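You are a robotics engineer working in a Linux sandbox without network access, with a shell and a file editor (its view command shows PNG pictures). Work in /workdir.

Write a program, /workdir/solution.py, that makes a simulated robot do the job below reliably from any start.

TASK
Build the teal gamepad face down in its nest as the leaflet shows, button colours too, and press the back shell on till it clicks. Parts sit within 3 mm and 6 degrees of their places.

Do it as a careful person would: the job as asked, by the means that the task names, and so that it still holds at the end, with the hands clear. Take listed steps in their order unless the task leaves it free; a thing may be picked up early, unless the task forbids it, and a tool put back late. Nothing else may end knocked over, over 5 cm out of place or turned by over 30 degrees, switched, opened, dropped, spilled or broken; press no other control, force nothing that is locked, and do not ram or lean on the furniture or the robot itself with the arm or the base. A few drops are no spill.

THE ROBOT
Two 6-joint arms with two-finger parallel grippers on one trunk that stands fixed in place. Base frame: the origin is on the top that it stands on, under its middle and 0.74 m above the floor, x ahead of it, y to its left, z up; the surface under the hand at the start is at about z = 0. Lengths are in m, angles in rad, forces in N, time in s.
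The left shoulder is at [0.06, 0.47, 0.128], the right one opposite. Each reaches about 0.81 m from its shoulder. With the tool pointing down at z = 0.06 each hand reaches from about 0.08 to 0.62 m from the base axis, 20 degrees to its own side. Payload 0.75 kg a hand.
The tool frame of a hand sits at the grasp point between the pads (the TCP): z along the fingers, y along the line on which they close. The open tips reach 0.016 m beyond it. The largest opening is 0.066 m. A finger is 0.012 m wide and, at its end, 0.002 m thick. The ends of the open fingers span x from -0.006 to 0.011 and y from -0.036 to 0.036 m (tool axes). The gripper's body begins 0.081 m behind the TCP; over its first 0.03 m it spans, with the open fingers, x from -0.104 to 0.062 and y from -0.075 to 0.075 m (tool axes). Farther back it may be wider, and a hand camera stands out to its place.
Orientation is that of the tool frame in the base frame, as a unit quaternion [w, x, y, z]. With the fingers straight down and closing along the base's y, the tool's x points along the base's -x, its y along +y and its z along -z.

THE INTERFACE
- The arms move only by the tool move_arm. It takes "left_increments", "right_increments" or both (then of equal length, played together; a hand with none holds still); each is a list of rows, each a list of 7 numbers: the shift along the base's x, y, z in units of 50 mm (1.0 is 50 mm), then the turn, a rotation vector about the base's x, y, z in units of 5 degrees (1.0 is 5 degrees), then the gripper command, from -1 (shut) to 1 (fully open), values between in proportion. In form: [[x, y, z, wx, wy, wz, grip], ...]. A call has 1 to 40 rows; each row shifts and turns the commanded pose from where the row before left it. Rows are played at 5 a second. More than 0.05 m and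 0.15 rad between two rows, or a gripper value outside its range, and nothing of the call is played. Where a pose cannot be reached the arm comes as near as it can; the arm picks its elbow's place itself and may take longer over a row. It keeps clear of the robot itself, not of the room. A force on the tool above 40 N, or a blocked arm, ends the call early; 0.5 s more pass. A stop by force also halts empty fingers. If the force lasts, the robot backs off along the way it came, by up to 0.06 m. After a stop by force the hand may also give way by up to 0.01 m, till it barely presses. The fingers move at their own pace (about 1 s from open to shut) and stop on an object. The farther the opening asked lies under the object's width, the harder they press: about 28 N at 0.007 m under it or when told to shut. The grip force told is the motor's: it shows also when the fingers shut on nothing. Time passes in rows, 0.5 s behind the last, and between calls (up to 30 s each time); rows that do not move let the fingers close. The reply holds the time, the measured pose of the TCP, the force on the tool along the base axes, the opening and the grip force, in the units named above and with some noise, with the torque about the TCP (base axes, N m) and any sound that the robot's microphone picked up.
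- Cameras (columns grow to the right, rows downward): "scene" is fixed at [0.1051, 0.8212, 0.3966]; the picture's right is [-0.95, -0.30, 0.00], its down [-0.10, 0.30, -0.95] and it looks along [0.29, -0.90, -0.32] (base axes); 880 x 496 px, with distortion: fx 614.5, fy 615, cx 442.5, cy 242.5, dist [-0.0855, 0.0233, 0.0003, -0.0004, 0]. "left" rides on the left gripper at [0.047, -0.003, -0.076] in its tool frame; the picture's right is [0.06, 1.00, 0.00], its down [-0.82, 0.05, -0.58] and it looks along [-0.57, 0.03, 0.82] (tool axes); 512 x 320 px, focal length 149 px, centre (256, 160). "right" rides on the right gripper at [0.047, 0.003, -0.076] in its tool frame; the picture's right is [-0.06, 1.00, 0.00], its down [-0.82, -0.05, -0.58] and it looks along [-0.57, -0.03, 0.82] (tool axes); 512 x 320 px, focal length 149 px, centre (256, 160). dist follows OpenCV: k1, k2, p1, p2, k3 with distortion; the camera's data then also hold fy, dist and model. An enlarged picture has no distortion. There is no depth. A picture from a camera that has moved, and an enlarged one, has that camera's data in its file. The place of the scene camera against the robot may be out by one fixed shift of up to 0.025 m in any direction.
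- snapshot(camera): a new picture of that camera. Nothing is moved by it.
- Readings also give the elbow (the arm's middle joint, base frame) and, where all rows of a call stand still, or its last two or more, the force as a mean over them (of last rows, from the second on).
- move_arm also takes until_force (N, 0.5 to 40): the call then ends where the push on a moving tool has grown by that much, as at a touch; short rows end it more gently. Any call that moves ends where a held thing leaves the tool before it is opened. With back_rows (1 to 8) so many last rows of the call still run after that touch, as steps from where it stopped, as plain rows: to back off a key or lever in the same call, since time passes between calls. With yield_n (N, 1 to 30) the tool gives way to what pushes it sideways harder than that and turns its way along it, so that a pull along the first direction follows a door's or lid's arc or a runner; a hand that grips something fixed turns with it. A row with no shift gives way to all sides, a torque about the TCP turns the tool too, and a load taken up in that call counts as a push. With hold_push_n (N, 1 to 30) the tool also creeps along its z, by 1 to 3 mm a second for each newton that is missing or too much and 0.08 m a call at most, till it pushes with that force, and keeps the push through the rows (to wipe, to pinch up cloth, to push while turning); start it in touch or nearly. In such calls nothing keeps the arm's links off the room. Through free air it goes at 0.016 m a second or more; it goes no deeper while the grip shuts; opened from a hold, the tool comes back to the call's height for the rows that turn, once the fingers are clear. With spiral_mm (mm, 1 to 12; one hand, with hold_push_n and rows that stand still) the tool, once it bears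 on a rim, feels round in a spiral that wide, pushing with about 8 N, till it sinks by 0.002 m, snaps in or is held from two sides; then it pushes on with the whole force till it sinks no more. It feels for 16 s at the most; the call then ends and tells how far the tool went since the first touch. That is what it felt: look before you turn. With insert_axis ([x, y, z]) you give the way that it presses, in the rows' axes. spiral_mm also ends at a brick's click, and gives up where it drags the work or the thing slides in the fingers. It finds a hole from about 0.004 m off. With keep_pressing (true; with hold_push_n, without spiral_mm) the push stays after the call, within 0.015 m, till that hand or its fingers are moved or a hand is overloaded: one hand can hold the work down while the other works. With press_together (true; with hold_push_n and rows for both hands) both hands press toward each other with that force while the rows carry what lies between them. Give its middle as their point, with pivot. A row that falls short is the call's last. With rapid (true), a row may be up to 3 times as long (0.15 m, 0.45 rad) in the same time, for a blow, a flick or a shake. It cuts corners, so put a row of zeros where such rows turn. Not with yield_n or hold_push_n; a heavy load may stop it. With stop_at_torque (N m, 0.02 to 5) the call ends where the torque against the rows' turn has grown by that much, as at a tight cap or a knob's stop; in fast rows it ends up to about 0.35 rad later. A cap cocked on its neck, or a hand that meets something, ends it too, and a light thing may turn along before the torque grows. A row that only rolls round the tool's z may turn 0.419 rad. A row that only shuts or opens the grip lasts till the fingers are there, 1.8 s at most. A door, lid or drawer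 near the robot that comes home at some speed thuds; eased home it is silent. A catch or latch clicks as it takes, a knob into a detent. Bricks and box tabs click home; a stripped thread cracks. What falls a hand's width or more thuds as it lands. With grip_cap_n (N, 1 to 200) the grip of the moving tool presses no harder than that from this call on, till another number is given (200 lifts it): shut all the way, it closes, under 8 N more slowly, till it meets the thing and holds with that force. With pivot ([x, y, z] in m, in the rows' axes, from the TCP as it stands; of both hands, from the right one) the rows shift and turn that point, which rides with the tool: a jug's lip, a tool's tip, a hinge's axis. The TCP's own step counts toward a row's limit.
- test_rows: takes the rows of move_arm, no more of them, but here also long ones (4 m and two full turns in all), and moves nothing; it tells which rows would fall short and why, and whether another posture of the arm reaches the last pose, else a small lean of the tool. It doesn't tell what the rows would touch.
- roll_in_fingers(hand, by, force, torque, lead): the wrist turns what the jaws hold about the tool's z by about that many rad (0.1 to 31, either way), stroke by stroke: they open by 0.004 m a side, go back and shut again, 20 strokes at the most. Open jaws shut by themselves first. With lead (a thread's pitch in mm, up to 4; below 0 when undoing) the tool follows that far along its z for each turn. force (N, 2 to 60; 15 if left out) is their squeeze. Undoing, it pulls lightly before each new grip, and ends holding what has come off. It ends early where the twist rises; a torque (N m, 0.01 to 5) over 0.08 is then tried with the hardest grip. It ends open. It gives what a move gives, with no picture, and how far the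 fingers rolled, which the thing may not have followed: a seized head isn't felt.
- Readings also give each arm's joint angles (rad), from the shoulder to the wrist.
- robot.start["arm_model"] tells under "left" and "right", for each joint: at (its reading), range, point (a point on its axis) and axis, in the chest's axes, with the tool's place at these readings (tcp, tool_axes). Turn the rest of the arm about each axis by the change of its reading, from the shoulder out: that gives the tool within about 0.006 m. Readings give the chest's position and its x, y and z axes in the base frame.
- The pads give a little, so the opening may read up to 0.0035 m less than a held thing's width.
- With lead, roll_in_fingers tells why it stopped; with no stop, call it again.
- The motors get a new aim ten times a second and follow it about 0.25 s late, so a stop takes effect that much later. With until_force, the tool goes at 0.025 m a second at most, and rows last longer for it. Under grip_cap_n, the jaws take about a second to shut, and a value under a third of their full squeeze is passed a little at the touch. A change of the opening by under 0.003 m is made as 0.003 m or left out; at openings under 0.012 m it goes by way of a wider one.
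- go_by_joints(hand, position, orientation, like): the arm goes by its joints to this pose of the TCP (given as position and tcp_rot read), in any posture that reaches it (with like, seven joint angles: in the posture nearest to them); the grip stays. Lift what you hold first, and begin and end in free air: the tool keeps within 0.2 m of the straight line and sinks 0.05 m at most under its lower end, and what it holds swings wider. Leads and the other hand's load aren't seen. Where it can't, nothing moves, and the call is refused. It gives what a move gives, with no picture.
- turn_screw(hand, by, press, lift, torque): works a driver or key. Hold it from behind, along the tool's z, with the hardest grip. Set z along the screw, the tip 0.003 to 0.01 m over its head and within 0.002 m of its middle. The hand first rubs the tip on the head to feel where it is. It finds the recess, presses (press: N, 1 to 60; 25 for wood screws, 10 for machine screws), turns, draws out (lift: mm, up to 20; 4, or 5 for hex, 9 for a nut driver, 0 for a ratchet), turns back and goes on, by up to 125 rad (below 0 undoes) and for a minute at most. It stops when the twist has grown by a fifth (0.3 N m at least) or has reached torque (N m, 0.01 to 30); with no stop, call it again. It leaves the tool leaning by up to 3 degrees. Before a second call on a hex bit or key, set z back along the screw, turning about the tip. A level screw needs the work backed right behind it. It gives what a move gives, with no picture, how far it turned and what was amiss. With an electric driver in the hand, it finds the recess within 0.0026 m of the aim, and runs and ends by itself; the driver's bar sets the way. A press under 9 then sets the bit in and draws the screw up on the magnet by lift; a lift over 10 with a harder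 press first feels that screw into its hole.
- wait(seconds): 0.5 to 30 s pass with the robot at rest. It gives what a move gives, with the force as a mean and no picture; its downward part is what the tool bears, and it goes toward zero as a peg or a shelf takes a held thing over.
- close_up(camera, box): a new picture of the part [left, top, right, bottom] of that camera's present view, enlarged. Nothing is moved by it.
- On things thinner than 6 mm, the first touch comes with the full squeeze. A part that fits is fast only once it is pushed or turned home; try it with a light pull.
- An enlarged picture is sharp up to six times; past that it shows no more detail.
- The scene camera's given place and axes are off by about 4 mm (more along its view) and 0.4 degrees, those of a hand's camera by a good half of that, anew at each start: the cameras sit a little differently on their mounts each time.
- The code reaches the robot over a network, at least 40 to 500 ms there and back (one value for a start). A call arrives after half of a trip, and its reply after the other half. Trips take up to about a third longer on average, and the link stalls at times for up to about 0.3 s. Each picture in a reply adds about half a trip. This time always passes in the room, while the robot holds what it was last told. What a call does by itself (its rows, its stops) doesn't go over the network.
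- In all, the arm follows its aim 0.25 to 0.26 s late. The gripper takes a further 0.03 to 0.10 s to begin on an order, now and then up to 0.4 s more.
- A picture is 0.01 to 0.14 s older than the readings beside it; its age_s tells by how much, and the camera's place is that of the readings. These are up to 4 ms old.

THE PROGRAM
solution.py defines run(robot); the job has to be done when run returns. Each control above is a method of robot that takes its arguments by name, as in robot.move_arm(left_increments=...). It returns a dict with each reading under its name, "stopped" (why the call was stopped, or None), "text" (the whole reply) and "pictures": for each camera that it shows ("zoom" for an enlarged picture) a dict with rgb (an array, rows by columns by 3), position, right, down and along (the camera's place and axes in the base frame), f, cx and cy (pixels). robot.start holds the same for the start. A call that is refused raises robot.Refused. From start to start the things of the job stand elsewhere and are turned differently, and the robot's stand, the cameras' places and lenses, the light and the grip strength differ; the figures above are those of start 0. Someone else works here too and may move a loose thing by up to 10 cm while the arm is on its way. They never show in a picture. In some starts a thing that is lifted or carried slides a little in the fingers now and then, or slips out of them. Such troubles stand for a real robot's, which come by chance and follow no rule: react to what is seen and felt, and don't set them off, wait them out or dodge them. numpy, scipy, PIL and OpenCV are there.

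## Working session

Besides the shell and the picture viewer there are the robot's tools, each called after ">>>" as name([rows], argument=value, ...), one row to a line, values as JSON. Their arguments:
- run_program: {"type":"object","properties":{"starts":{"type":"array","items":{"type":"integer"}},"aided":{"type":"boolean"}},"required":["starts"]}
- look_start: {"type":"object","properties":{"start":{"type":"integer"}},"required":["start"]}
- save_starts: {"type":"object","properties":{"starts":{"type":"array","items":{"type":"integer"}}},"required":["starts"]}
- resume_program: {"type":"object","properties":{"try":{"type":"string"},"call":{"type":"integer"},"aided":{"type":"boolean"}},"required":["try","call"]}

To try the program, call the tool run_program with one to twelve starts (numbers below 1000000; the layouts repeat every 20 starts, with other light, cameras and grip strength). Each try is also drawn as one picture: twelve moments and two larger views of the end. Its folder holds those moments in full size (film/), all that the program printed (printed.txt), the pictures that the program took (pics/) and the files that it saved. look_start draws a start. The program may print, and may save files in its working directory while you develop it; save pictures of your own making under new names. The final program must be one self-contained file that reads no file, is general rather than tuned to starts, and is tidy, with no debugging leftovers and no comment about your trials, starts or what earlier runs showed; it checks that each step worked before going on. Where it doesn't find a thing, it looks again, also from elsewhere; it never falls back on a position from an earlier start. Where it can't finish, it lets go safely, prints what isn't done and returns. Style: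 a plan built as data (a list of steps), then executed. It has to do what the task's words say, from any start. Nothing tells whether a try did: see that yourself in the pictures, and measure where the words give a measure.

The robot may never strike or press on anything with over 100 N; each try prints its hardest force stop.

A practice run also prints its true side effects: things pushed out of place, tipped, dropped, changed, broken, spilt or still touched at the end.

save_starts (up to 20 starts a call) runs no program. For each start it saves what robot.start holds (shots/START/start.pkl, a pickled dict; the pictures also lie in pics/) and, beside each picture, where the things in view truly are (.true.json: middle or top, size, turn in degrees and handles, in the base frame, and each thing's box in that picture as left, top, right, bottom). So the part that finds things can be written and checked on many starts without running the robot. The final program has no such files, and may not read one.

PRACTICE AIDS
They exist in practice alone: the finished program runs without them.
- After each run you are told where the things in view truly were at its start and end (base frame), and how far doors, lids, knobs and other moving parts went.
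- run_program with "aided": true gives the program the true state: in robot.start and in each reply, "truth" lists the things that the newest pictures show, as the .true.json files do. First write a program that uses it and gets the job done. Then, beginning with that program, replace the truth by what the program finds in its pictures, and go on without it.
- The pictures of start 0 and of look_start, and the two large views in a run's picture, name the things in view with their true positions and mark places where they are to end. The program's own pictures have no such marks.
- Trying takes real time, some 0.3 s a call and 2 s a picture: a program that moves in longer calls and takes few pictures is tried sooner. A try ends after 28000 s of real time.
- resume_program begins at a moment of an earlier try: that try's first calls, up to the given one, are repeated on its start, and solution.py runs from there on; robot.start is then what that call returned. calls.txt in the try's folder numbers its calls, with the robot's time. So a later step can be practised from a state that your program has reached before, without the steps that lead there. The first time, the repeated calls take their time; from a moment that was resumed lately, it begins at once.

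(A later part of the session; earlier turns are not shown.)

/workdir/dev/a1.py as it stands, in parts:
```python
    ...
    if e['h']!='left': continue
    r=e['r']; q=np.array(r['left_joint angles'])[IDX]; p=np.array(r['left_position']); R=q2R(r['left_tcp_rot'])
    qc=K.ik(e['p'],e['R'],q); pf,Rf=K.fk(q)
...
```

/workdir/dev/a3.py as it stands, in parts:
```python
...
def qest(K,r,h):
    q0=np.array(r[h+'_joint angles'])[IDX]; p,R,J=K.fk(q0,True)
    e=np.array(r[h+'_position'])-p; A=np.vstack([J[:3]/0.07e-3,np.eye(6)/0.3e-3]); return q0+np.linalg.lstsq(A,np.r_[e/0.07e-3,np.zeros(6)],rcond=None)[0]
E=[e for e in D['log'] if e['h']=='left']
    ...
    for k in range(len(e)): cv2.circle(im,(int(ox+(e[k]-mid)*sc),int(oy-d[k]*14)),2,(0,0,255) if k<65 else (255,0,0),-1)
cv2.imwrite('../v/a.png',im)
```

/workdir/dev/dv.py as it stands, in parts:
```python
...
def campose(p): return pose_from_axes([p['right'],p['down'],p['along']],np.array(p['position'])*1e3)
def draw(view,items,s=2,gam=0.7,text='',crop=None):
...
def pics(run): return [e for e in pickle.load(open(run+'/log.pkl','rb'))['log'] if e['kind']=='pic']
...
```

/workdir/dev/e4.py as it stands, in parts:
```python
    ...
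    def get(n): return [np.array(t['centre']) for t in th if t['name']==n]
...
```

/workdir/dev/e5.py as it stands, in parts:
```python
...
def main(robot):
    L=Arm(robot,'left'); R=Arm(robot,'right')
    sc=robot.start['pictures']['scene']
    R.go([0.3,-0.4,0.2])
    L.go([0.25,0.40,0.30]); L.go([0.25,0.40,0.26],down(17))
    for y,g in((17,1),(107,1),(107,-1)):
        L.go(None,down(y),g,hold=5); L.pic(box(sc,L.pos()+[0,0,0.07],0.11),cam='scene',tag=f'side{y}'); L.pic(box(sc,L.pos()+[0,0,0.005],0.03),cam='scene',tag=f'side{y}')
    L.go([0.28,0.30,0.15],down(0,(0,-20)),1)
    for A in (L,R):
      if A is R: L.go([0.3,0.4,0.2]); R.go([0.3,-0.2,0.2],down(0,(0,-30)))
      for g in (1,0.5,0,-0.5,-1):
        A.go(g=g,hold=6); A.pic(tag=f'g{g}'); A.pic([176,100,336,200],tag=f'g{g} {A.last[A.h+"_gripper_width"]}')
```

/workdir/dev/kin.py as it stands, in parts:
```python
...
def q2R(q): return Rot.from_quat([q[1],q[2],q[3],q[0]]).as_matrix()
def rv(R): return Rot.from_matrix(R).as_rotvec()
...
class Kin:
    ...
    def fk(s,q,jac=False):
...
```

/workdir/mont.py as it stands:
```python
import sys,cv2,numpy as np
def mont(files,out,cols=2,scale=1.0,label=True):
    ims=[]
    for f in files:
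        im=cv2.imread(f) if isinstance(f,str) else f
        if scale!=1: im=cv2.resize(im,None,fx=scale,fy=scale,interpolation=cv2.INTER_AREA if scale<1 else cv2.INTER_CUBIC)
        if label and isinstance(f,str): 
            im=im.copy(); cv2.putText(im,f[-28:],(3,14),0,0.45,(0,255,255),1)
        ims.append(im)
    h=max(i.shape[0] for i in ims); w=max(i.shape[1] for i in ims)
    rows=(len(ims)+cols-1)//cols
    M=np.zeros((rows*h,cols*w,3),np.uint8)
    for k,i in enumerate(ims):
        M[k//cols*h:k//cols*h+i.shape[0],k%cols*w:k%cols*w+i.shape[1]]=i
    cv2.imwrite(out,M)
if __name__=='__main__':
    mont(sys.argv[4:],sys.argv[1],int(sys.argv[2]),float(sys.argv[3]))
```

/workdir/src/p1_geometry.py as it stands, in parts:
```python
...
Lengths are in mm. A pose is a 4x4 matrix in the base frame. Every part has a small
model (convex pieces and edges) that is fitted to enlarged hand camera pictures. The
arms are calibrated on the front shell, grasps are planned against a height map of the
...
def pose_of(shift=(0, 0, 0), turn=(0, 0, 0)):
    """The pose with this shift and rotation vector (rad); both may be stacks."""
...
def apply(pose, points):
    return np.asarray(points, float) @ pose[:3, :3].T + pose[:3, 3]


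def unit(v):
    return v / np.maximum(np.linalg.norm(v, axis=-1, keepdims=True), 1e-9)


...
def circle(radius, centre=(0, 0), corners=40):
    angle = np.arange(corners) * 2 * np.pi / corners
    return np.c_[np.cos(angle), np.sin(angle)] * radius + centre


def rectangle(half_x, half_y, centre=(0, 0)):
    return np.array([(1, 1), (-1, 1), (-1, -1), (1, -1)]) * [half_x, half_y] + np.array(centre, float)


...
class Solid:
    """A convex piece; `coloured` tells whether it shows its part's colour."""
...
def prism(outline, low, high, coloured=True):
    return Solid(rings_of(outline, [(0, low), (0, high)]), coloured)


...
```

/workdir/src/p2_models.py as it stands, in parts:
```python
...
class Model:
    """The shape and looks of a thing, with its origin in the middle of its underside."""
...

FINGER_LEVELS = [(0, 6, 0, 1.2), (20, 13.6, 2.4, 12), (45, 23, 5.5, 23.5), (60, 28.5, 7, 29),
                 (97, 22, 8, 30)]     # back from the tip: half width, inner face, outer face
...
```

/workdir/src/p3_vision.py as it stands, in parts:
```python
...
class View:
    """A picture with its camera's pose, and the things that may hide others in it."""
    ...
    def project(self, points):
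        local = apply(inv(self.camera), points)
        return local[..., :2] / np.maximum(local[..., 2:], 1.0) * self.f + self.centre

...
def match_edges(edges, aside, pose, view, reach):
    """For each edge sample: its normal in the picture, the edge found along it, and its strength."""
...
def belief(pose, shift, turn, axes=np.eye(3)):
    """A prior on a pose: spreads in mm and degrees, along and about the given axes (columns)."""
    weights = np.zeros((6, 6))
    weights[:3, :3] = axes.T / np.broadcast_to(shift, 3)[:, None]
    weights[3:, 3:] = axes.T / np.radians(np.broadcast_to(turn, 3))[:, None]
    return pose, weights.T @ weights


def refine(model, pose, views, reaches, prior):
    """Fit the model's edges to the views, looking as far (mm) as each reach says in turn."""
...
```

```bash
cd /workdir/dev; cat > t1.py <<'E'
from dv import *
P=pics('../runs/009_start0'); obs=[]
def tip(r,h):
    q=r[h+'_tcp_rot']; return pose_of(np.array(r[h+'_position'])*1e3,Rotation.from_quat([*q[1:],q[0]]).as_rotvec())@pose_of(16*Z)
for i in (7,9,11,13,17,19,21,23):
    e=P[i]; h=e['h']; r=e['r']; obs.append([View(e['pic'],inv(tip(r,h))@campose(e['pic']),np.ones(3)),r[h+'_gripper_width']*1e3,('0',h)])
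for s in range(1,20):
    st=pickle.load(open(f'../shots/{s}/start.pkl','rb'))
    for h in('left','right'):
        p=st['pictures'][h]; obs.append([View(p,inv(tip(st,h))@campose(p),np.ones(3)),66.0,(str(s),h)])
for o in obs:
    o[0].camera[:3,3]=[47,-3 if o[2][1]=='left' else 3,-92]
    o[0].rgb=np.minimum(o[0].rgb,70)
keys=sorted({o[2] for o in obs})
def lines(g,w,side):
    xa,ya,dx1,dy1,xb,dx3,dy3,yi,zz=g
    k=np.linspace(0.08,0.92,16)[:,None]
    A=np.array([xa,ya,zz]);B=np.array([xb,yi,zz]);C=np.array([xa,yi,zz])
    L=[A+k*22*np.array([dx1,dy1,-1]),C+(0.15+.7*k)*(B-C),B+k*35*np.array([-dx3,dy3,-1])]
    D=[np.array([dx1,dy1,-1]),B-C,np.array([-dx3,dy3,-1])]
    O=[np.array([1,0,.5]),np.array([0,-1,0]),np.array([0,-1,0])]
    f=lambda a:(a)*[1,side,1]
    return f(np.vstack(L)+[0,w/2,0]),f(np.repeat(unit(np.array(D)),16,0)),f(np.repeat(np.array(O),16,0))
g=np.array([6,1.5,.22,.45,-6,.38,.11,0,0]); off=np.zeros((len(keys),6)); dw=np.zeros(len(obs))
for reach in (6,5,3,2,1.5,1,1):
    M=[]
    for j,(v,w,k) in enumerate(obs):
        T=pose_of(off[keys.index(k),:3],off[keys.index(k),3:])
        for side in(1,-1):
            at,al,ou=lines(g,w+dw[j],side); e=np.zeros(len(at),EDGE); e['at']=at;e['along']=al;e['key']=-LIGHT;e['signed']=True
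            n,t,s=match_edges(e,ou,T,v,max(2,reach*v.f/100)); M.append((j,side,n,t,s))
    sp=max(.3,reach/3)
    def res(x):
        g=x[:9]; o=x[9:9+6*len(keys)].reshape(-1,6); d=x[9+6*len(keys):]; R=[]
        Ts=pose_of(o[:,:3],o[:,3:])
        for j,side,n,t,s in M:
            v,w,k=obs[j]; at,_,_=lines(g,w+d[j],side); R.append(((t-v.project(apply(Ts[keys.index(k)],at)))*n).sum(1)*s/sp)
        R=np.concatenate(R); R=np.sign(R)*np.sqrt(np.log1p(R*R))*.5
        return np.r_[R,(o/[2,2,2,.004,.004,.004]).ravel(),d/np.where(np.arange(len(d))<8,0.3,0.1),(g[7])/0.1,(g[1]-1.5)/.5]
    from scipy.sparse import lil_matrix
    x=np.r_[g,off.ravel(),dw]; S=lil_matrix((len(res(x)),len(x))); S[:,:9]=1
    for m,(j,*_) in enumerate(M):
        kk=keys.index(obs[j][2]); S[48*m:48*m+48,9+6*kk:15+6*kk]=1; S[48*m:48*m+48,9+6*len(keys)+j]=1
    for i in range(len(x)-9): S[48*len(M)+i,9+i]=1
    r=least_squares(res,x,jac_sparsity=S,max_nfev=25,x_scale='jac'); x=r.x; g=x[:9]; off=x[9:9+6*len(keys)].reshape(-1,6); dw=x[9+6*len(keys):]
    print(reach,g,np.median(abs(r.fun[:48*len(M)]))*sp*2)
print(off.mean(0)*[1,1,1,57,57,57],off.std(0)*[1,1,1,57,57,57]); print(dw[:8]); print(off[:8]*[1,1,1,57,57,57])
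ims=[]
for j in (0,2,4,7):
    v,w,k=obs[j]; T=pose_of(off[keys.index(k),:3],off[keys.index(k),3:]); v.rgb*=3; im=draw(v,[],s=1.5)
    for side in(1,-1):
        for p in v.project(apply(T,lines(g,w+dw[j],side)[0])): cv2.circle(im,tuple(np.round((p*1.5-.5)*8).astype(int)),8,(0,0,255),-1,cv2.LINE_AA,3)
    ims.append(im)
mont(ims,'../v/a.png',2)
E
time python3 t1.py
```

```text
6 [ 8.74  1.54  0.23  0.4  -0.97  0.34  0.09  0.01 -2.34] 0.39990269488026225
5 [ 8.62  1.56  0.24  0.34 -0.85  0.33  0.09 -0.02 -1.54] 0.25378870638166556
3 [ 8.79  1.58  0.22  0.38 -0.71  0.33  0.09 -0.05 -1.67] 0.17767598300421075
2 [ 8.8   1.63  0.21  0.4  -0.64  0.32  0.08 -0.06 -1.65] 0.15163704640642528
1.5 [ 8.79  1.6   0.21  0.42 -0.58  0.32  0.08 -0.07 -1.62] 0.11753427237025145
1 [ 8.76  1.66  0.21  0.42 -0.54  0.33  0.08 -0.07 -1.59] 0.09993622576505334
1 [ 8.76  1.67  0.21  0.42 -0.54  0.33  0.08 -0.07 -1.6 ] 0.10004463024214973
[ 0.    0.01 -0.    0.   -0.    0.02] [1.9  1.34 2.23 0.09 0.05 0.14]
[-0.1  -0.45 -0.11 -0.04 -0.3  -0.04  0.    0.08]
[[ 2.67 -1.32  0.59  0.17  0.14  0.09]
 [ 0.27 -0.1  -0.65 -0.18  0.15 -0.08]
 [-0.45  0.04  0.71 -0.22 -0.04  0.36]
 [ 3.31 -0.22 -1.69 -0.07 -0.04  0.1 ]
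 [ 2.54  0.42 -1.22  0.04 -0.   -0.04]
 [ 1.76 -0.15 -4.18  0.01  0.02  0.04]
 [-0.7   3.09 -0.79 -0.09 -0.07  0.17]
 [-1.18  1.38  0.9   0.01  0.01 -0.04]]
real	0m14.876s
user	0m13.923s
sys	0m0.214s
```

View /workdir/v/a.png

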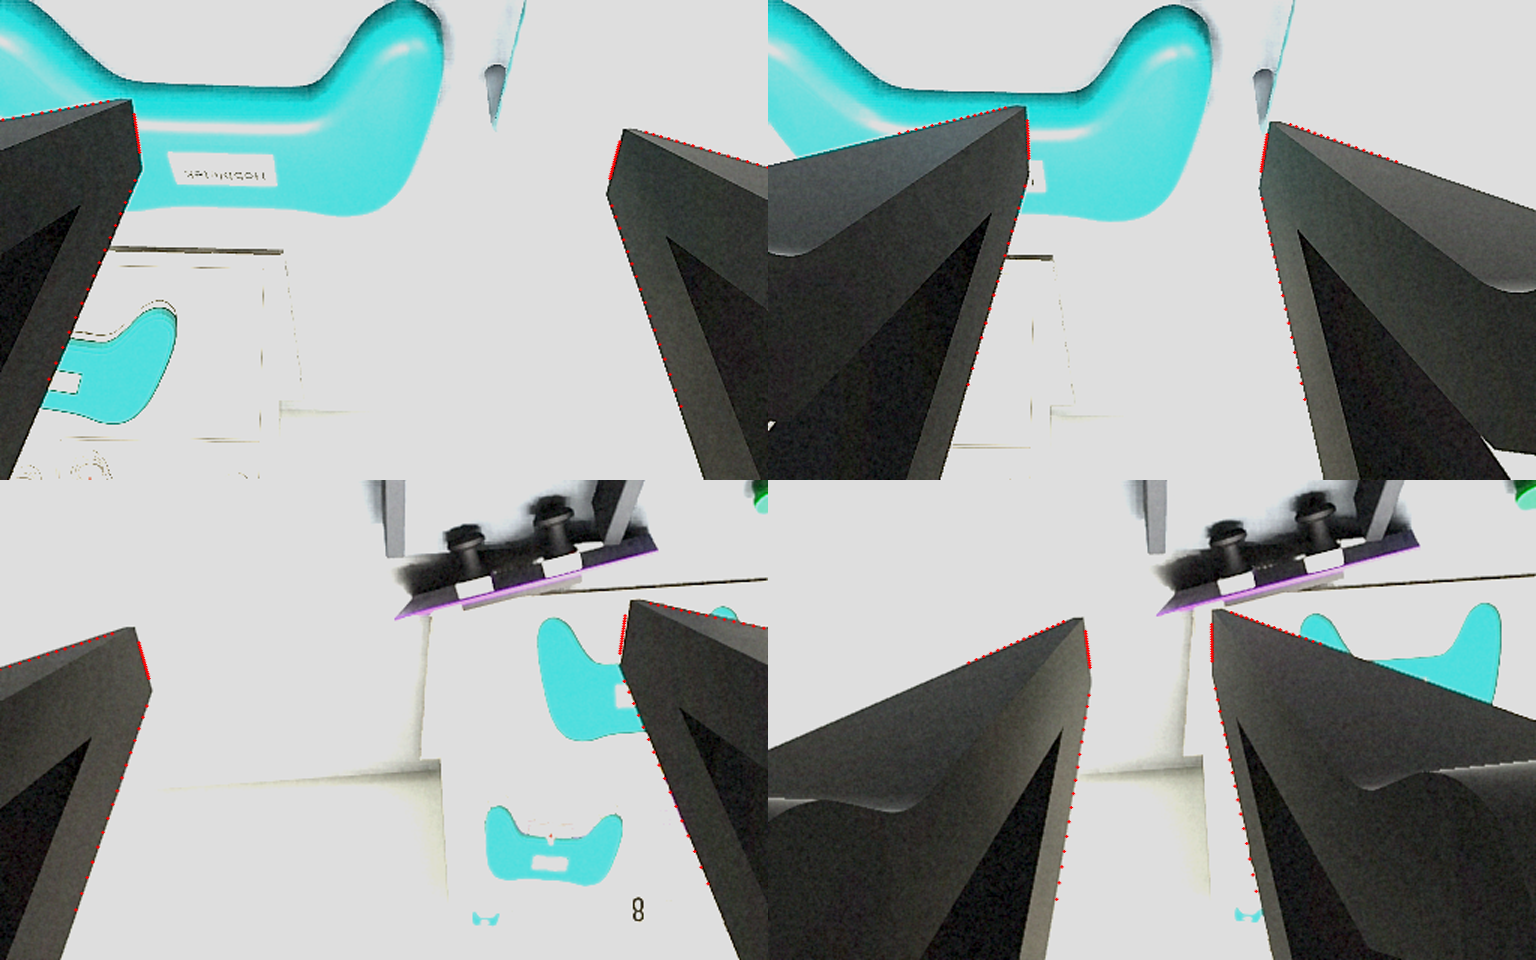

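```bash
cd /workdir/dev; python3 - <<'E'
s=open('t1.py').read()
s=s.replace("xa,ya,dx1,dy1,xb,dx3,dy3,yi,zz=g","xa,ya,dx1,dy1,xb,dx3,dy3,yb,zz=g; yi=0")
s=s.replace("B=np.array([xb,yi,zz])","B=np.array([xb,yi,zz+yb])")
s=s.replace("g=np.array([6,1.5,.22,.45,-6,.38,.11,0,0])","g=np.array([8.76,1.67,.21,.42,-.54,.33,.08,0,-1.6])")
s=s.replace("(g[7])/0.1","(g[7])/2")
s=s.replace("o[0].rgb=np.minimum(o[0].rgb,70)","o[0].rgb=np.minimum(o[0].rgb.max(2,keepdims=True).repeat(3,2),50)*2")
s=s.replace("(6,5,3,2,1.5,1,1)","(5,4,3,2,1.5,1,1,.7,.7)").replace("v.rgb*=3","v.rgb*=2").replace("max_nfev=25","max_nfev=60")
s=s.replace("sp=max(.3,reach/3)","sp=max(.3,reach/2)").replace("*.5\n","*1\n")
open('t1.py','w').write(s)
E
time python3 t1.py
```

```text
5 [ 8.31  1.72  0.23  0.4  -0.85  0.33  0.09 -0.51 -1.67] 0.6169632634355815
4 [ 8.41  1.72  0.24  0.34 -0.84  0.31  0.08 -0.3  -1.83] 0.5239313347928629
3 [ 8.52  1.63  0.23  0.37 -0.74  0.32  0.08 -0.25 -1.85] 0.41727022270809994
2 [ 8.54  1.78  0.22  0.39 -0.67  0.33  0.08 -0.24 -1.81] 0.36176668286426217
1.5 [ 8.54  1.87  0.22  0.4  -0.58  0.33  0.09 -0.12 -1.82] 0.2868073272524041
1 [ 8.53  1.93  0.22  0.4  -0.49  0.33  0.09 -0.09 -1.8 ] 0.24158666319726324
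1 [ 8.52  1.96  0.22  0.4  -0.49  0.34  0.09 -0.07 -1.8 ] 0.23996333638126988
0.7 [ 8.52  2.01  0.22  0.41 -0.45  0.34  0.09 -0.08 -1.78] 0.21033717990265222
0.7 [ 8.52  1.99  0.22  0.41 -0.46  0.34  0.09 -0.07 -1.78] 0.2116310323146909
[-0.    0.01 -0.    0.02  0.    0.04] [1.93 1.34 2.28 0.14 0.15 0.15]
[-0.87 -1.09 -0.57 -0.36 -0.84 -0.45 -0.34 -0.14]
[[ 3.2  -1.34 -0.1   0.19  0.47  0.08]
 [ 0.67 -0.08 -1.09 -0.27  0.43 -0.15]
 [-0.48  0.02  0.88 -0.23 -0.08  0.37]
 [ 3.26 -0.23 -1.85 -0.1  -0.15  0.12]
 [ 2.51  0.45 -1.31  0.1  -0.01  0.09]
 [ 1.81 -0.14 -4.15  0.03  0.16  0.01]
 [-0.79  3.1  -0.67 -0.06 -0.25  0.21]
 [-1.2   1.38  0.89 -0.02  0.01  0.01]]
real	0m19.272s
user	0m18.150s
sys	0m0.192s
```

```bash
cd /workdir; python3 - <<'E'
s=open('src/p2_models.py').read()
i=s.index('FINGER_LEVELS =')
s=s[:i]+'''def finger_points(opening, side, backs):
    """Corners of one finger at these distances from its tip, in the hand's frame.

    That frame has the tool's axes, and its origin midway between the very tips.
    """
    return np.array([[(x, side * (opening / 2 + y), -back) for x, y in
                      [(4.6 + 0.215 * back, 0.085 * back), (4.6 + 0.215 * back, 1.8 + 0.41 * back),
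                       (-4.6 - 0.335 * back, 1.8 + 0.5 * back), (-4.6 - 0.335 * back, 0.085 * back)]]
                     for back in backs])


def fingers_model(opening):
    """Both fingers, with the edges near their tips that stand out against the bench."""
    samples, solids = [], []
    for side in (1, -1):
        tip, low, high, root = finger_points(opening, side, (0, 22, 35, 88))
        solids += [Solid([tip, root]), prism(rectangle(25, 40, (-4, side * (opening / 2 + 58))), -80, -46)]
        for start, end in [(tip[3], tip[0]), (tip[1], low[1]), (high[3], tip[3])]:
            samples += [(start + (end - start) * k, -side * unit(end - start), X - Z, -X + Z, -LIGHT, True, False)
                        for k in np.linspace(0.12, 0.88, 16)]
    return Model(solids, np.array(samples, EDGE))
'''
open('src/p2_models.py','w').write(s)
E
cd dev; cat > t1.py <<'E'
from dv import *
P=pics('../runs/009_start0'); ims=[]
for i in (6,7,9,11,14,17,19,21):
    e=P[i]; h=e['h']; r=e['r']; q=r[h+'_tcp_rot']; T=pose_of(np.array(r[h+'_position'])*1e3,Rotation.from_quat([*q[1:],q[0]]).as_rotvec())@pose_of([4,0,15])
    cam=inv(T)@campose(e['pic']); v=View(e['pic'],cam,np.ones(3)); m=fingers_model(r[h+'_gripper_width']*1e3)
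    v.rgb=np.sqrt(v.rgb)*16
    f=refine(m,np.eye(4),[v],[5,3,2,1,.5,.5],belief(np.eye(4),3,0.3)); print(i,cam[:3,3],round(f.quality,2),f.count,gap(f.pose,np.eye(4))*[1,1,1,57,57,57])
    ims.append(draw(v,[(m.solids,f.pose),(m,f.pose)],s=1.5,gam=1))
mont([ims[k] for k in(0,1,4,5)],'../v/a.png',2)
E
python3 t1.py
```

```text
6 [ 43.07  -3.47 -90.02] 1.0 96 [ 2.61 -1.76  1.32  0.08  0.12  0.05]
7 [ 43.1   -3.46 -89.93] 0.82 92 [ 2.77 -1.81  1.57 -0.1   0.34 -0.02]
9 [ 42.92  -3.31 -89.88] 1.0 96 [ 2.37 -1.72  1.91  0.14  0.23  0.05]
11 [ 43.25  -3.41 -89.85] 1.0 96 [ 2.69 -1.69  1.9   0.23  0.06  0.11]
14 [ 43.51  -3.22 -90.06] 0.56 64 [ 3.51 -1.68 -1.34 -0.07 -0.03  0.01]
17 [ 42.86   1.89 -90.63] 0.87 92 [ 0.36 -1.   -0.36  0.02  0.46  0.13]
19 [ 43.22   2.4  -90.59] 1.0 96 [ 0.58 -0.75 -0.57 -0.04  0.28  0.07]
21 [ 43.27   2.42 -90.5 ] 0.98 96 [ 0.42 -0.74 -0.11 -0.08  0.15 -0.02]
```

View /workdir/v/a.png

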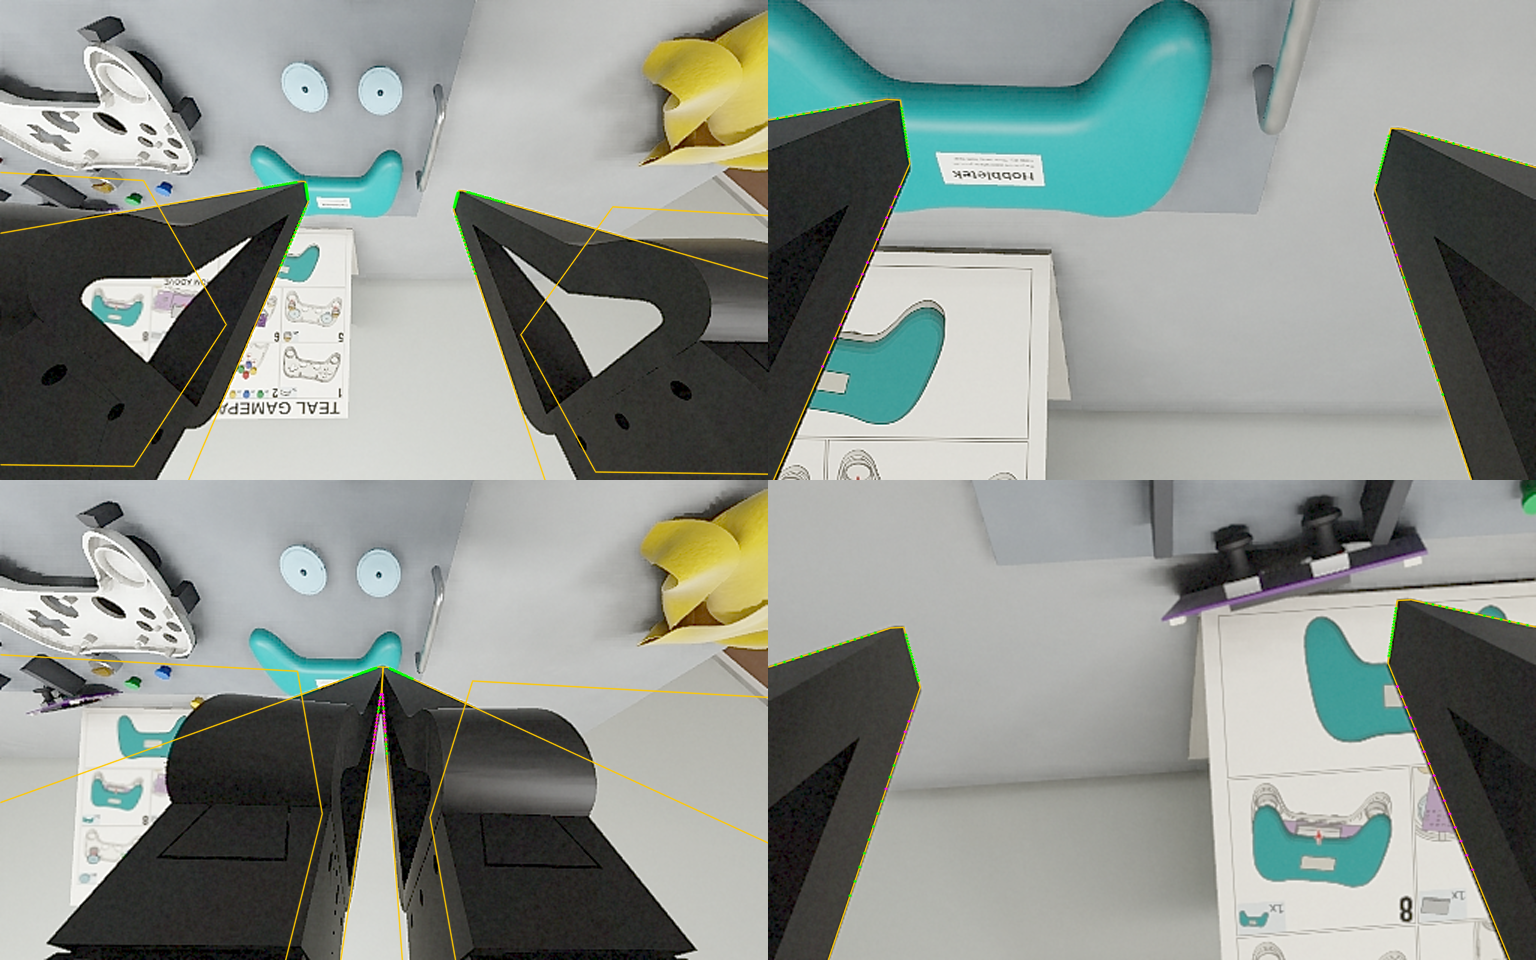

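```bash
cd /workdir; sed -i 's/prism(rectangle(25, 40, (-4, side \* (opening \/ 2 + 58))), -80, -46)/prism(rectangle(22, 24, (-7, side * (opening \/ 2 + 38))), -80, -46)/' src/p2_models.py; cd dev; python3 - <<'E'
from dv import *
P=pics('../runs/008_start0')
for i in range(7,35): e=P[i]; print(i,e['h'],e['tag'],round(e['pic']['f']),campose(e['pic'])[:3,3])
L=pickle.load(open('../runs/008_start0/log.pkl','rb'))
for t in L['start']['truth']['scene'] if isinstance(L['start']['truth'],dict) else L['start']['truth']: print(t)
ims=[draw(View(P[i]['pic'],np.eye(4),np.ones(3)),[],s=1,text=str(i)) for i in range(8,35,2)]
mont(ims,'../v/a.png',4,0.8)
E
```

```text
7 left direction cross 149 [183.9 288.1 156.6]
8 left direction cross 878 [183.9 288.1 156.5]
9 left direction cross 149 [131.5 287.8 141.3]
10 left direction cross 856 [131.5 287.8 141.1]
11 left contact pad 149 [261.4 239.1 123.1]
12 left contact pad 629 [261.4 239.1 123. ]
13 left contact pad 149 [205.4 240.4  77.9]
14 left contact pad 639 [205.4 240.4  77.8]
15 left teal back shell 149 [339.9 243.1 152.1]
16 left teal back shell 297 [339.9 243.1 152.1]
17 left teal back shell 149 [285.6 243.6 105.9]
18 left teal back shell 294 [285.5 243.6 105.9]
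19 right upright rumble motor 149 [194.3 -98.5 161. ]
20 right upright rumble motor 894 [194.3 -98.6 160.9]
21 right upright rumble motor 149 [153.9 -94.9 132.6]
22 right upright rumble motor 894 [153.9 -94.9 132.5]
23 right red pad button 149 [ 364.9 -116.8  165.4]
24 right red pad button 895 [ 364.9 -116.8  165.3]
25 right red pad button 149 [ 303.7 -117.8  127.9]
26 right red pad button 895 [ 303.7 -117.8  127.8]
27 right flat battery 149 [ 319.3 -165.4  164.4]
28 right flat battery 670 [ 319.3 -165.4  164.4]
29 right flat battery 149 [ 258.5 -164.2  125.2]
30 right flat battery 593 [ 258.5 -164.2  125.1]
31 right main board 149 [ 418.8 -121.7  188.6]
32 right main board 484 [ 418.8 -121.7  188.6]
33 right main board 149 [ 355.3 -124.2  155.1]
34 right main board 467 [ 355.3 -124.2  155. ]
{'name': 'red pad button', 'centre': [0.391, -0.117, 0.013], 'size': [0.014, 0.014, 0.013], 'yaw': 118.0, 'tilt': 0, 'foot_top_z': [0.006, 0.019]}
{'name': 'yellow pad button', 'centre': [0.496, 0.031, 0.007], 'size': [0.014, 0.014, 0.013], 'yaw': 95.0, 'tilt': 0, 'foot_top_z': [0.0, 0.013]}
{'name': 'blue pad button', 'centre': [0.426, 0.038, 0.013], 'size': [0.014, 0.014, 0.013], 'yaw': 29.0, 'tilt': 0, 'foot_top_z': [0.006, 0.019]}
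{'name': 'green pad button', 'centre': [0.447, -0.016, 0.013], 'size': [0.014, 0.014, 0.013], 'yaw': 86.0, 'tilt': 0, 'foot_top_z': [0.006, 0.019]}
{'name': 'direction cross', 'centre': [0.234, 0.289, 0.014], 'size': [0.03, 0.03, 0.017], 'yaw': 38.0, 'tilt': 0, 'foot_top_z': [0.006, 0.023]}
{'name': 'contact pad', 'centre': [0.305, 0.24, 0.016], 'size': [0.035, 0.033, 0.004], 'yaw': -90.0, 'tilt': 0, 'foot_top_z': [0.014, 0.018]}
{'name': 'contact pad', 'centre': [0.305, 0.3, 0.016], 'size': [0.035, 0.033, 0.004], 'yaw': -90.0, 'tilt': 0, 'foot_top_z': [0.014, 0.018]}
{'name': 'main board', 'centre': [0.474, -0.123, 0.015], 'size': [0.12, 0.048, 0.031], 'yaw': -69.0, 'tilt': 49, 'foot_top_z': [-0.017, 0.047]}
{'name': 'flat battery', 'centre': [0.345, -0.165, 0.011], 'size': [0.05, 0.03, 0.009], 'yaw': -90.0, 'tilt': 0, 'foot_top_z': [0.006, 0.015]}
{'name': 'upright rumble motor', 'centre': [0.413, -0.017, 0.017], 'size': [0.022, 0.022, 0.021], 'yaw': -80.0, 'tilt': 0, 'foot_top_z': [0.006, 0.027]}
{'name': 'upright rumble motor', 'centre': [0.241, -0.096, 0.017], 'size': [0.022, 0.022, 0.021], 'yaw': 29.0, 'tilt': 0, 'foot_top_z': [0.006, 0.027]}
{'name': 'teal back shell', 'centre': [0.416, 0.245, 0.015], 'size': [0.165, 0.103, 0.018], 'yaw': -90.0, 'tilt': 0, 'foot_top_z': [0.006, 0.024]}
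{'name': 'front shell', 'centre': [0.328, 0.05, 0.032], 'size': [0.165, 0.103, 0.02], 'yaw': -90.0, 'tilt': 0, 'foot_top_z': [0.022, 0.042]}
{'name': 'grey work board', 'centre': [0.35, 0.05, 0.022], 'size': [0.62, 0.26, 0.043], 'yaw': -90.0, 'tilt': 0, 'foot_top_z': [0.0, 0.044]}
{'name': 'teal gamepad leaflet', 'centre': [0.615, 0.05, 0.133], 'size': [0.42, 0.193, 0.265], 'yaw': -90.0, 'tilt': 0, 'foot_top_z': [0.0, 0.265]}
{'name': 'blue jack plug', 'centre': [0.438, -0.376, 0.006], 'size': [0.012, 0.012, 0.05], 'yaw': -90.0, 'tilt': 90, 'foot_top_z': [0.0, 0.012]}
```

View /workdir/v/a.png

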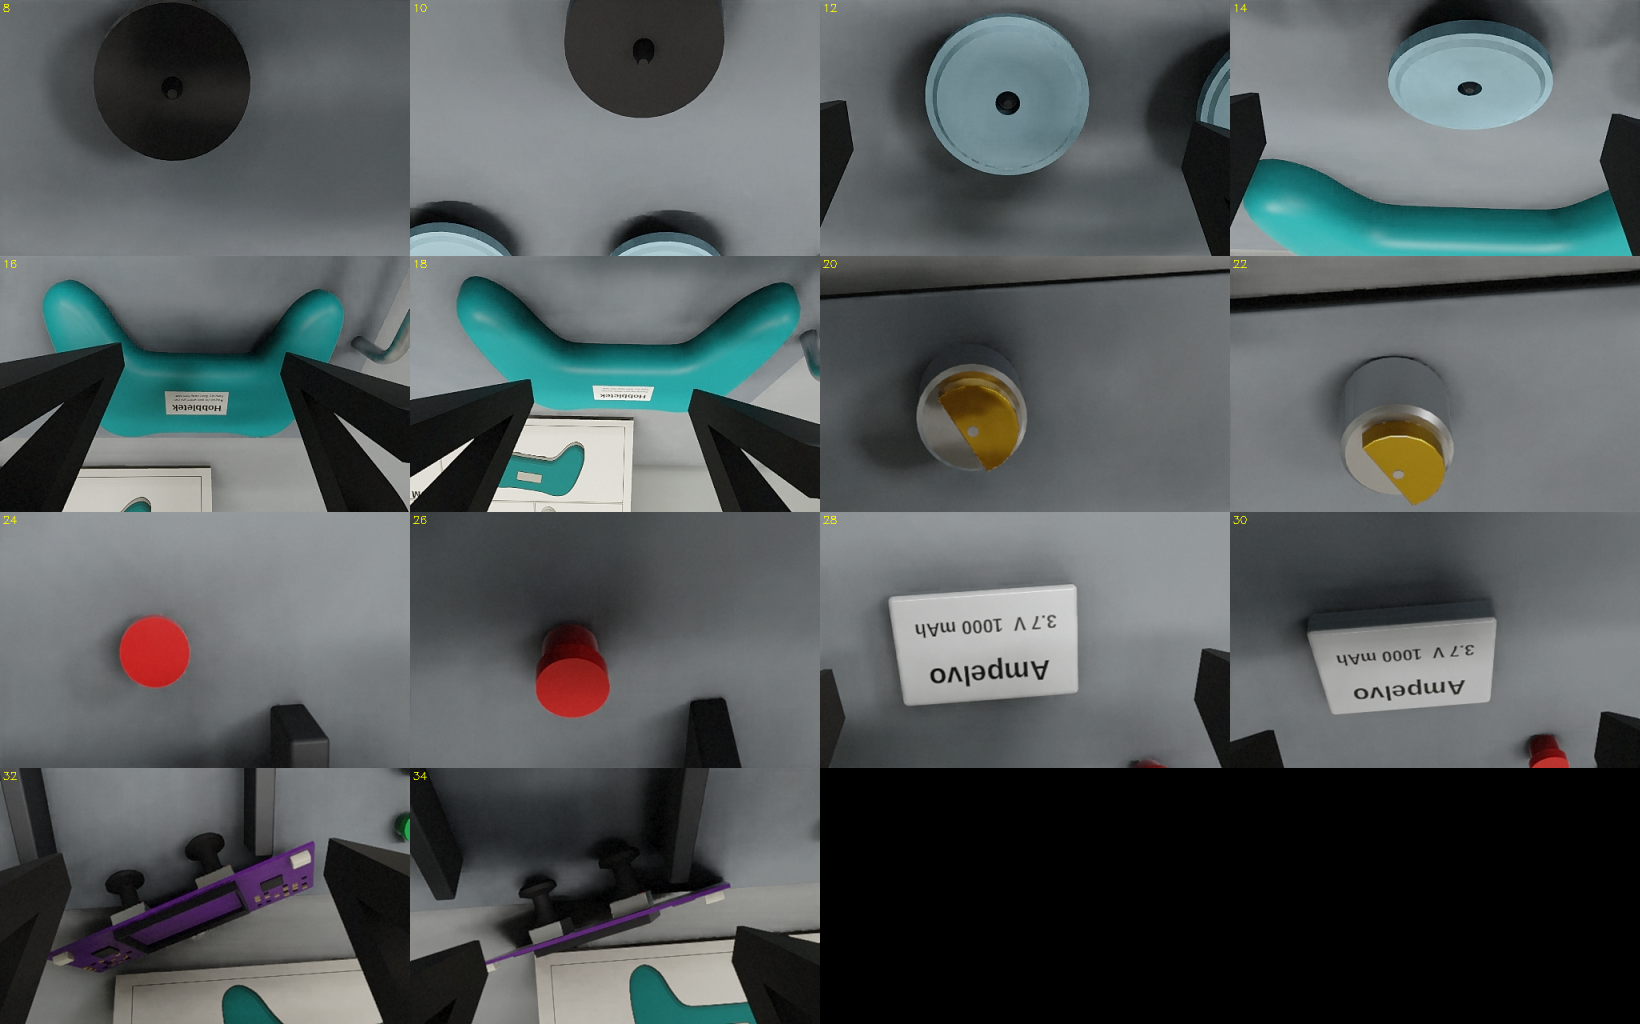

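```bash
cd /workdir/dev; python3 - <<'E'
from dv import *
ims=[]
for s in range(20):
    st=pickle.load(open(f'../shots/{s}/start.pkl','rb')); p=st['pictures']['right']
    ims.append(draw(View(p,np.eye(4),np.ones(3)),[],s=1,gam=1,text=str(s))[:230,40:])
mont(ims,'../v/a.png',4,0.85)
print({k:v for k,v in p.items() if k!='rgb'})
import kin
L=pickle.load(open('../runs/006_start6/log.pkl','rb'))
K={h:kin.Kin(L['start'],h) for h in('left','right')}
E=[];C=[]
for e in L['log']:
    h=e['h']; r=e['r']; q=np.array(r[h+'_joint angles'])[kin.IDX]; p,R=K[h].fk(q)
    if e['kind']=='move': E.append(np.r_[(np.array(r[h+'_position'])-p)*1e3,kin.rv(kin.q2R(r[h+'_tcp_rot'])@R.T)*1e3])
    elif h=='left':
        T=np.eye(4);T[:3,:3]=R;T[:3,3]=np.array(r[h+'_position'])*1e3; c=inv(T)@campose(e['pic']); C.append(np.r_[c[:3,3],kin.rv(c[:3,:3])*1e3])
print(np.mean(E,0),np.std(E,0)); print(np.mean(C,0),np.std(C,0)); print(r)
E
```

```text
{'position': array([ 0.26, -0.17,  0.34]), 'right': array([ 0.06,  1.  , -0.01]), 'down': array([ 0.82, -0.04,  0.57]), 'along': array([ 0.57, -0.04, -0.82]), 'f': 149.2, 'cx': 256.0, 'cy': 160.0, 'age_s': 0.043}
[-0.   -0.03 -0.05 -0.08 -0.15  0.38] [0.26 0.23 0.33 1.21 1.05 1.06]
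[  46.72   -3.05  -74.83 -489.44 -462.4  1459.42] [0.3  0.5  0.23 1.56 1.15 0.85]
{'stopped': None, 'time_s': 107.5, 'left_position': [0.3307, 0.3649, 0.2309], 'left_tcp_rot': [-0.021, 0.0, 0.995, -0.099], 'left_wrist_force': [1.4, -0.4, -1.2], 'left_torque': [0.0, -0.01, 0.03], 'left_gripper_width': 0.066, 'left_gripper_force': 0.1, 'left_joint angles': [0.23, -0.239, 0.0, 1.834, 0.204, 1.543, 0.227], 'left_elbow': [0.047, 0.4731, 0.434], 'right_position': [0.3262, -0.3596, 0.2312], 'right_tcp_rot': [0.041, 0.014, 0.997, 0.069], 'right_wrist_force': [7.8, 2.2, 3.2], 'right_torque': [0.04, -0.2, -0.05], 'right_gripper_width': 0.066, 'right_gripper_force': 0.1, 'right_joint angles': [0.323, -0.318, 0.0, 1.899, 0.105, 1.436, 0.342], 'right_elbow': [0.0249, -0.4818, 0.4322], "right joints allow a turn about the tool's z of": [2.618, -3.316], 'chest position': [0.0, 0.0001, 0.1279], 'chest axes': [[1.0, 0.0, 0.0], [0.0, 1.0, 0.0], [0.0, 0.0, 1.0]]}
```

View /workdir/v/a.png

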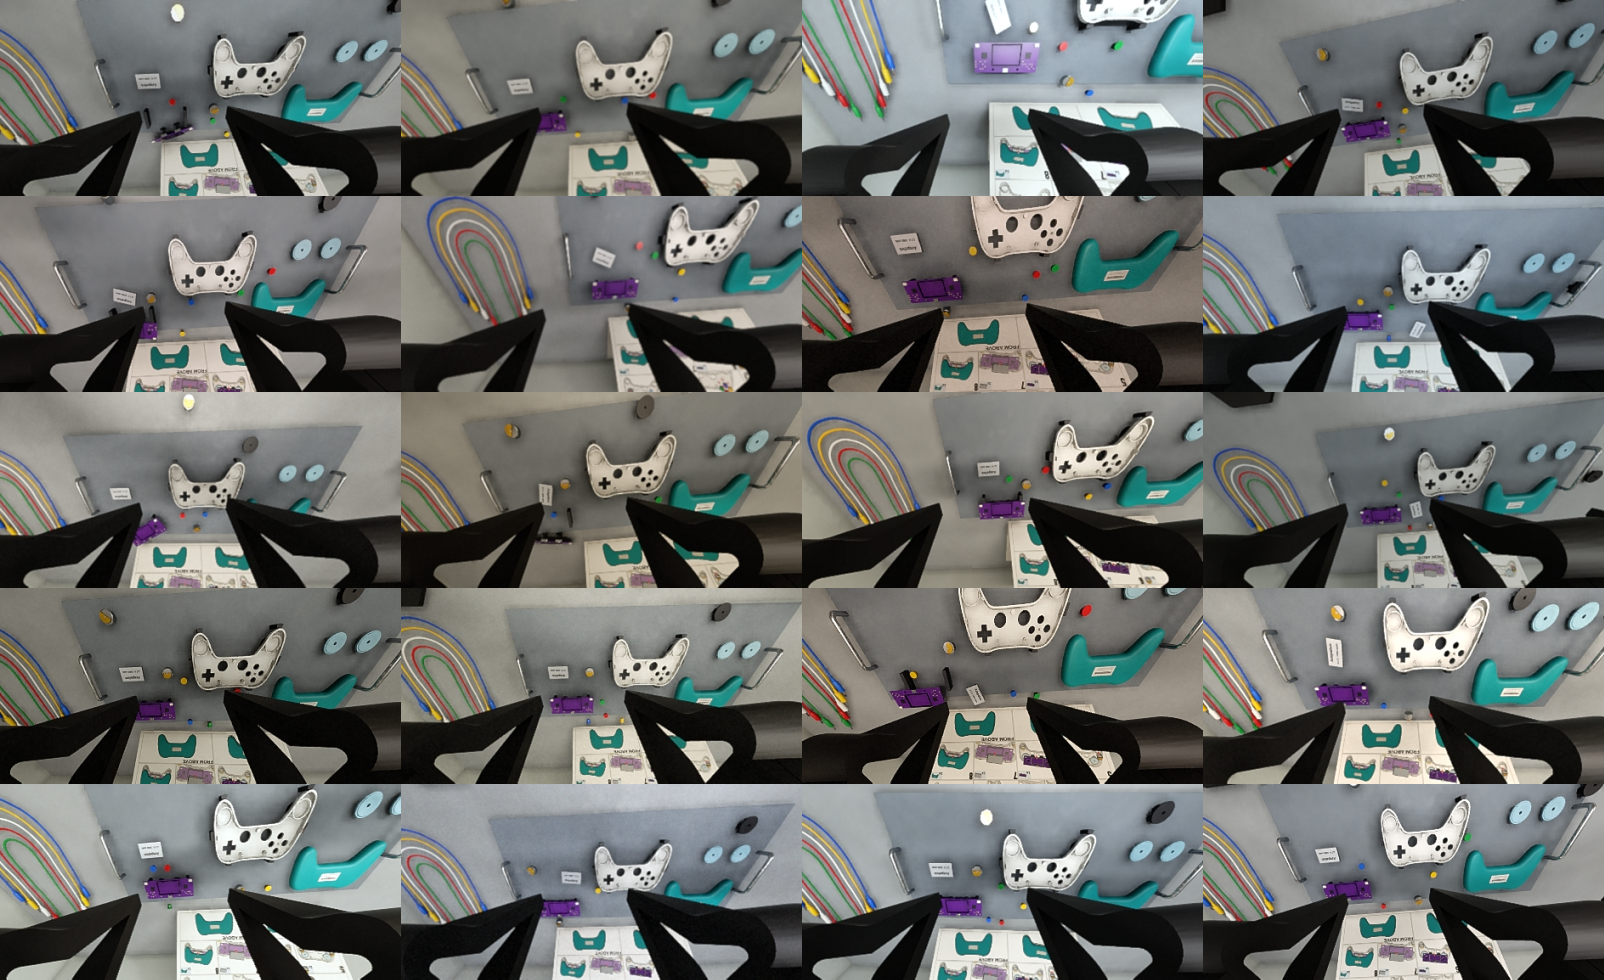

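```bash
cd /workdir; df -h . | tail -1; ls runs/004_start6 runs/004_start6/pics | head -40; head -8 runs/004_start6/calls.txt | cut -c1-200; cd dev; python3 - <<'E'
from dv import *
P=pics('../runs/004_start6')
for i,e in enumerate(P): print(i,e['h'],e['cam'],e['tag'],e['box'],round(e['pic']['f']),campose(e['pic'])[:3,3],campose(e['pic'])[:3,2])
E
```

```text
/dev/vda        252G  1.6G   80G   2% /
runs/004_start6:
calls.txt
film
film.png
pics
printed.txt
solution.py
x_l0.png
x_l1.png
x_l2.png
x_l3.png
x_l4.png
x_l5.png

runs/004_start6/pics:
000_left.json
000_left.png
000_right.json
000_right.png
000_scene.json
000_scene.png
002_zoom.json
002_zoom.png
003_zoom.json
003_zoom.png
004_zoom.json
004_zoom.png
005_zoom.json
005_zoom.png
006_zoom.json
006_zoom.png
007_zoom.json
007_zoom.png
1 1.8 s move_arm
2 1.9 s close_up
3 2.2 s close_up
4 2.4 s close_up
5 2.6 s close_up
6 2.8 s close_up
7 3.1 s close_upTraceback (most recent call last):
  File "<stdin>", line 2, in <module>
  File "/workdir/dev/dv.py", line 21, in pics
    def pics(run): return [e for e in pickle.load(open(run+'/log.pkl','rb'))['log'] if e['kind']=='pic']
                                                  ~~~~^^^^^^^^^^^^^^^^^^^^^
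FileNotFoundError: [Errno 2] No such file or directory: '../runs/004_start6/log.pkl'
```

```bash
cd /workdir; python3 -c "
from mont import mont
mont(['runs/004_start6/x_l%d.png'%i for i in range(6)],'v/a.png',3,1)"; python3 - <<'E'
import json,glob
for s in range(20):
    T={}
    for f in glob.glob(f'/workdir/shots/{s}/pics/*.true.json'):
        d=json.load(open(f)); d=d['things'] if isinstance(d,dict) and 'things' in d else d
        for t in d: T[t['name']]=t
    l=T.get('teal gamepad leaflet'); b=T.get('grey work board')
    print(s,b and b['centre'],l and (l['centre'],l['size'],l['yaw']))
E
```

```text
0 [0.35, 0.05, 0.022] ([0.615, 0.05, 0.133], [0.42, 0.193, 0.265], -90.0)
1 [0.35, -0.05, 0.022] ([0.614, 0.029, 0.133], [0.42, 0.193, 0.265], -89.0)
2 [0.3, -0.1, 0.022] ([0.571, -0.105, 0.133], [0.42, 0.193, 0.265], -90.0)
3 [0.35, -0.05, 0.022] ([0.617, -0.057, 0.133], [0.42, 0.193, 0.265], -90.0)
4 [0.35, 0.0, 0.022] ([0.621, -0.005, 0.133], [0.42, 0.193, 0.265], -91.0)
5 [0.35, -0.1, 0.022] ([0.622, -0.082, 0.133], [0.42, 0.193, 0.265], -89.0)
6 [0.3, 0.0, 0.022] ([0.565, 0.0, 0.133], [0.42, 0.193, 0.265], -90.0)
7 [0.35, -0.05, 0.022] ([0.615, -0.05, 0.133], [0.42, 0.193, 0.265], -90.0)
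8 [0.35, 0.0, 0.022] ([0.615, 0.0, 0.133], [0.42, 0.193, 0.265], -90.0)
9 [0.35, -0.05, 0.022] ([0.619, 0.05, 0.133], [0.42, 0.193, 0.265], -89.0)
10 [0.35, -0.05, 0.022] ([0.6, -0.007, 0.133], [0.42, 0.193, 0.265], -91.0)
11 [0.35, -0.05, 0.022] ([0.615, -0.05, 0.133], [0.42, 0.193, 0.265], -90.0)
12 [0.35, -0.05, 0.022] ([0.614, -0.08, 0.133], [0.42, 0.193, 0.265], -93.0)
13 [0.3, 0.05, 0.022] ([0.567, 0.071, 0.133], [0.42, 0.193, 0.265], -89.0)
14 [0.3, -0.05, 0.022] ([0.567, -0.038, 0.133], [0.42, 0.193, 0.265], -91.0)
15 [0.3, -0.1, 0.022] ([0.565, -0.1, 0.133], [0.42, 0.193, 0.265], -90.0)
16 [0.35, -0.1, 0.022] ([0.618, -0.069, 0.133], [0.42, 0.193, 0.265], -91.0)
17 [0.35, -0.1, 0.022] ([0.615, -0.1, 0.133], [0.42, 0.193, 0.265], -90.0)
18 [0.35, -0.05, 0.022] ([0.621, -0.101, 0.133], [0.42, 0.193, 0.265], -91.0)
19 [0.3, -0.1, 0.022] ([0.563, -0.119, 0.133], [0.42, 0.193, 0.265], -90.0)
```

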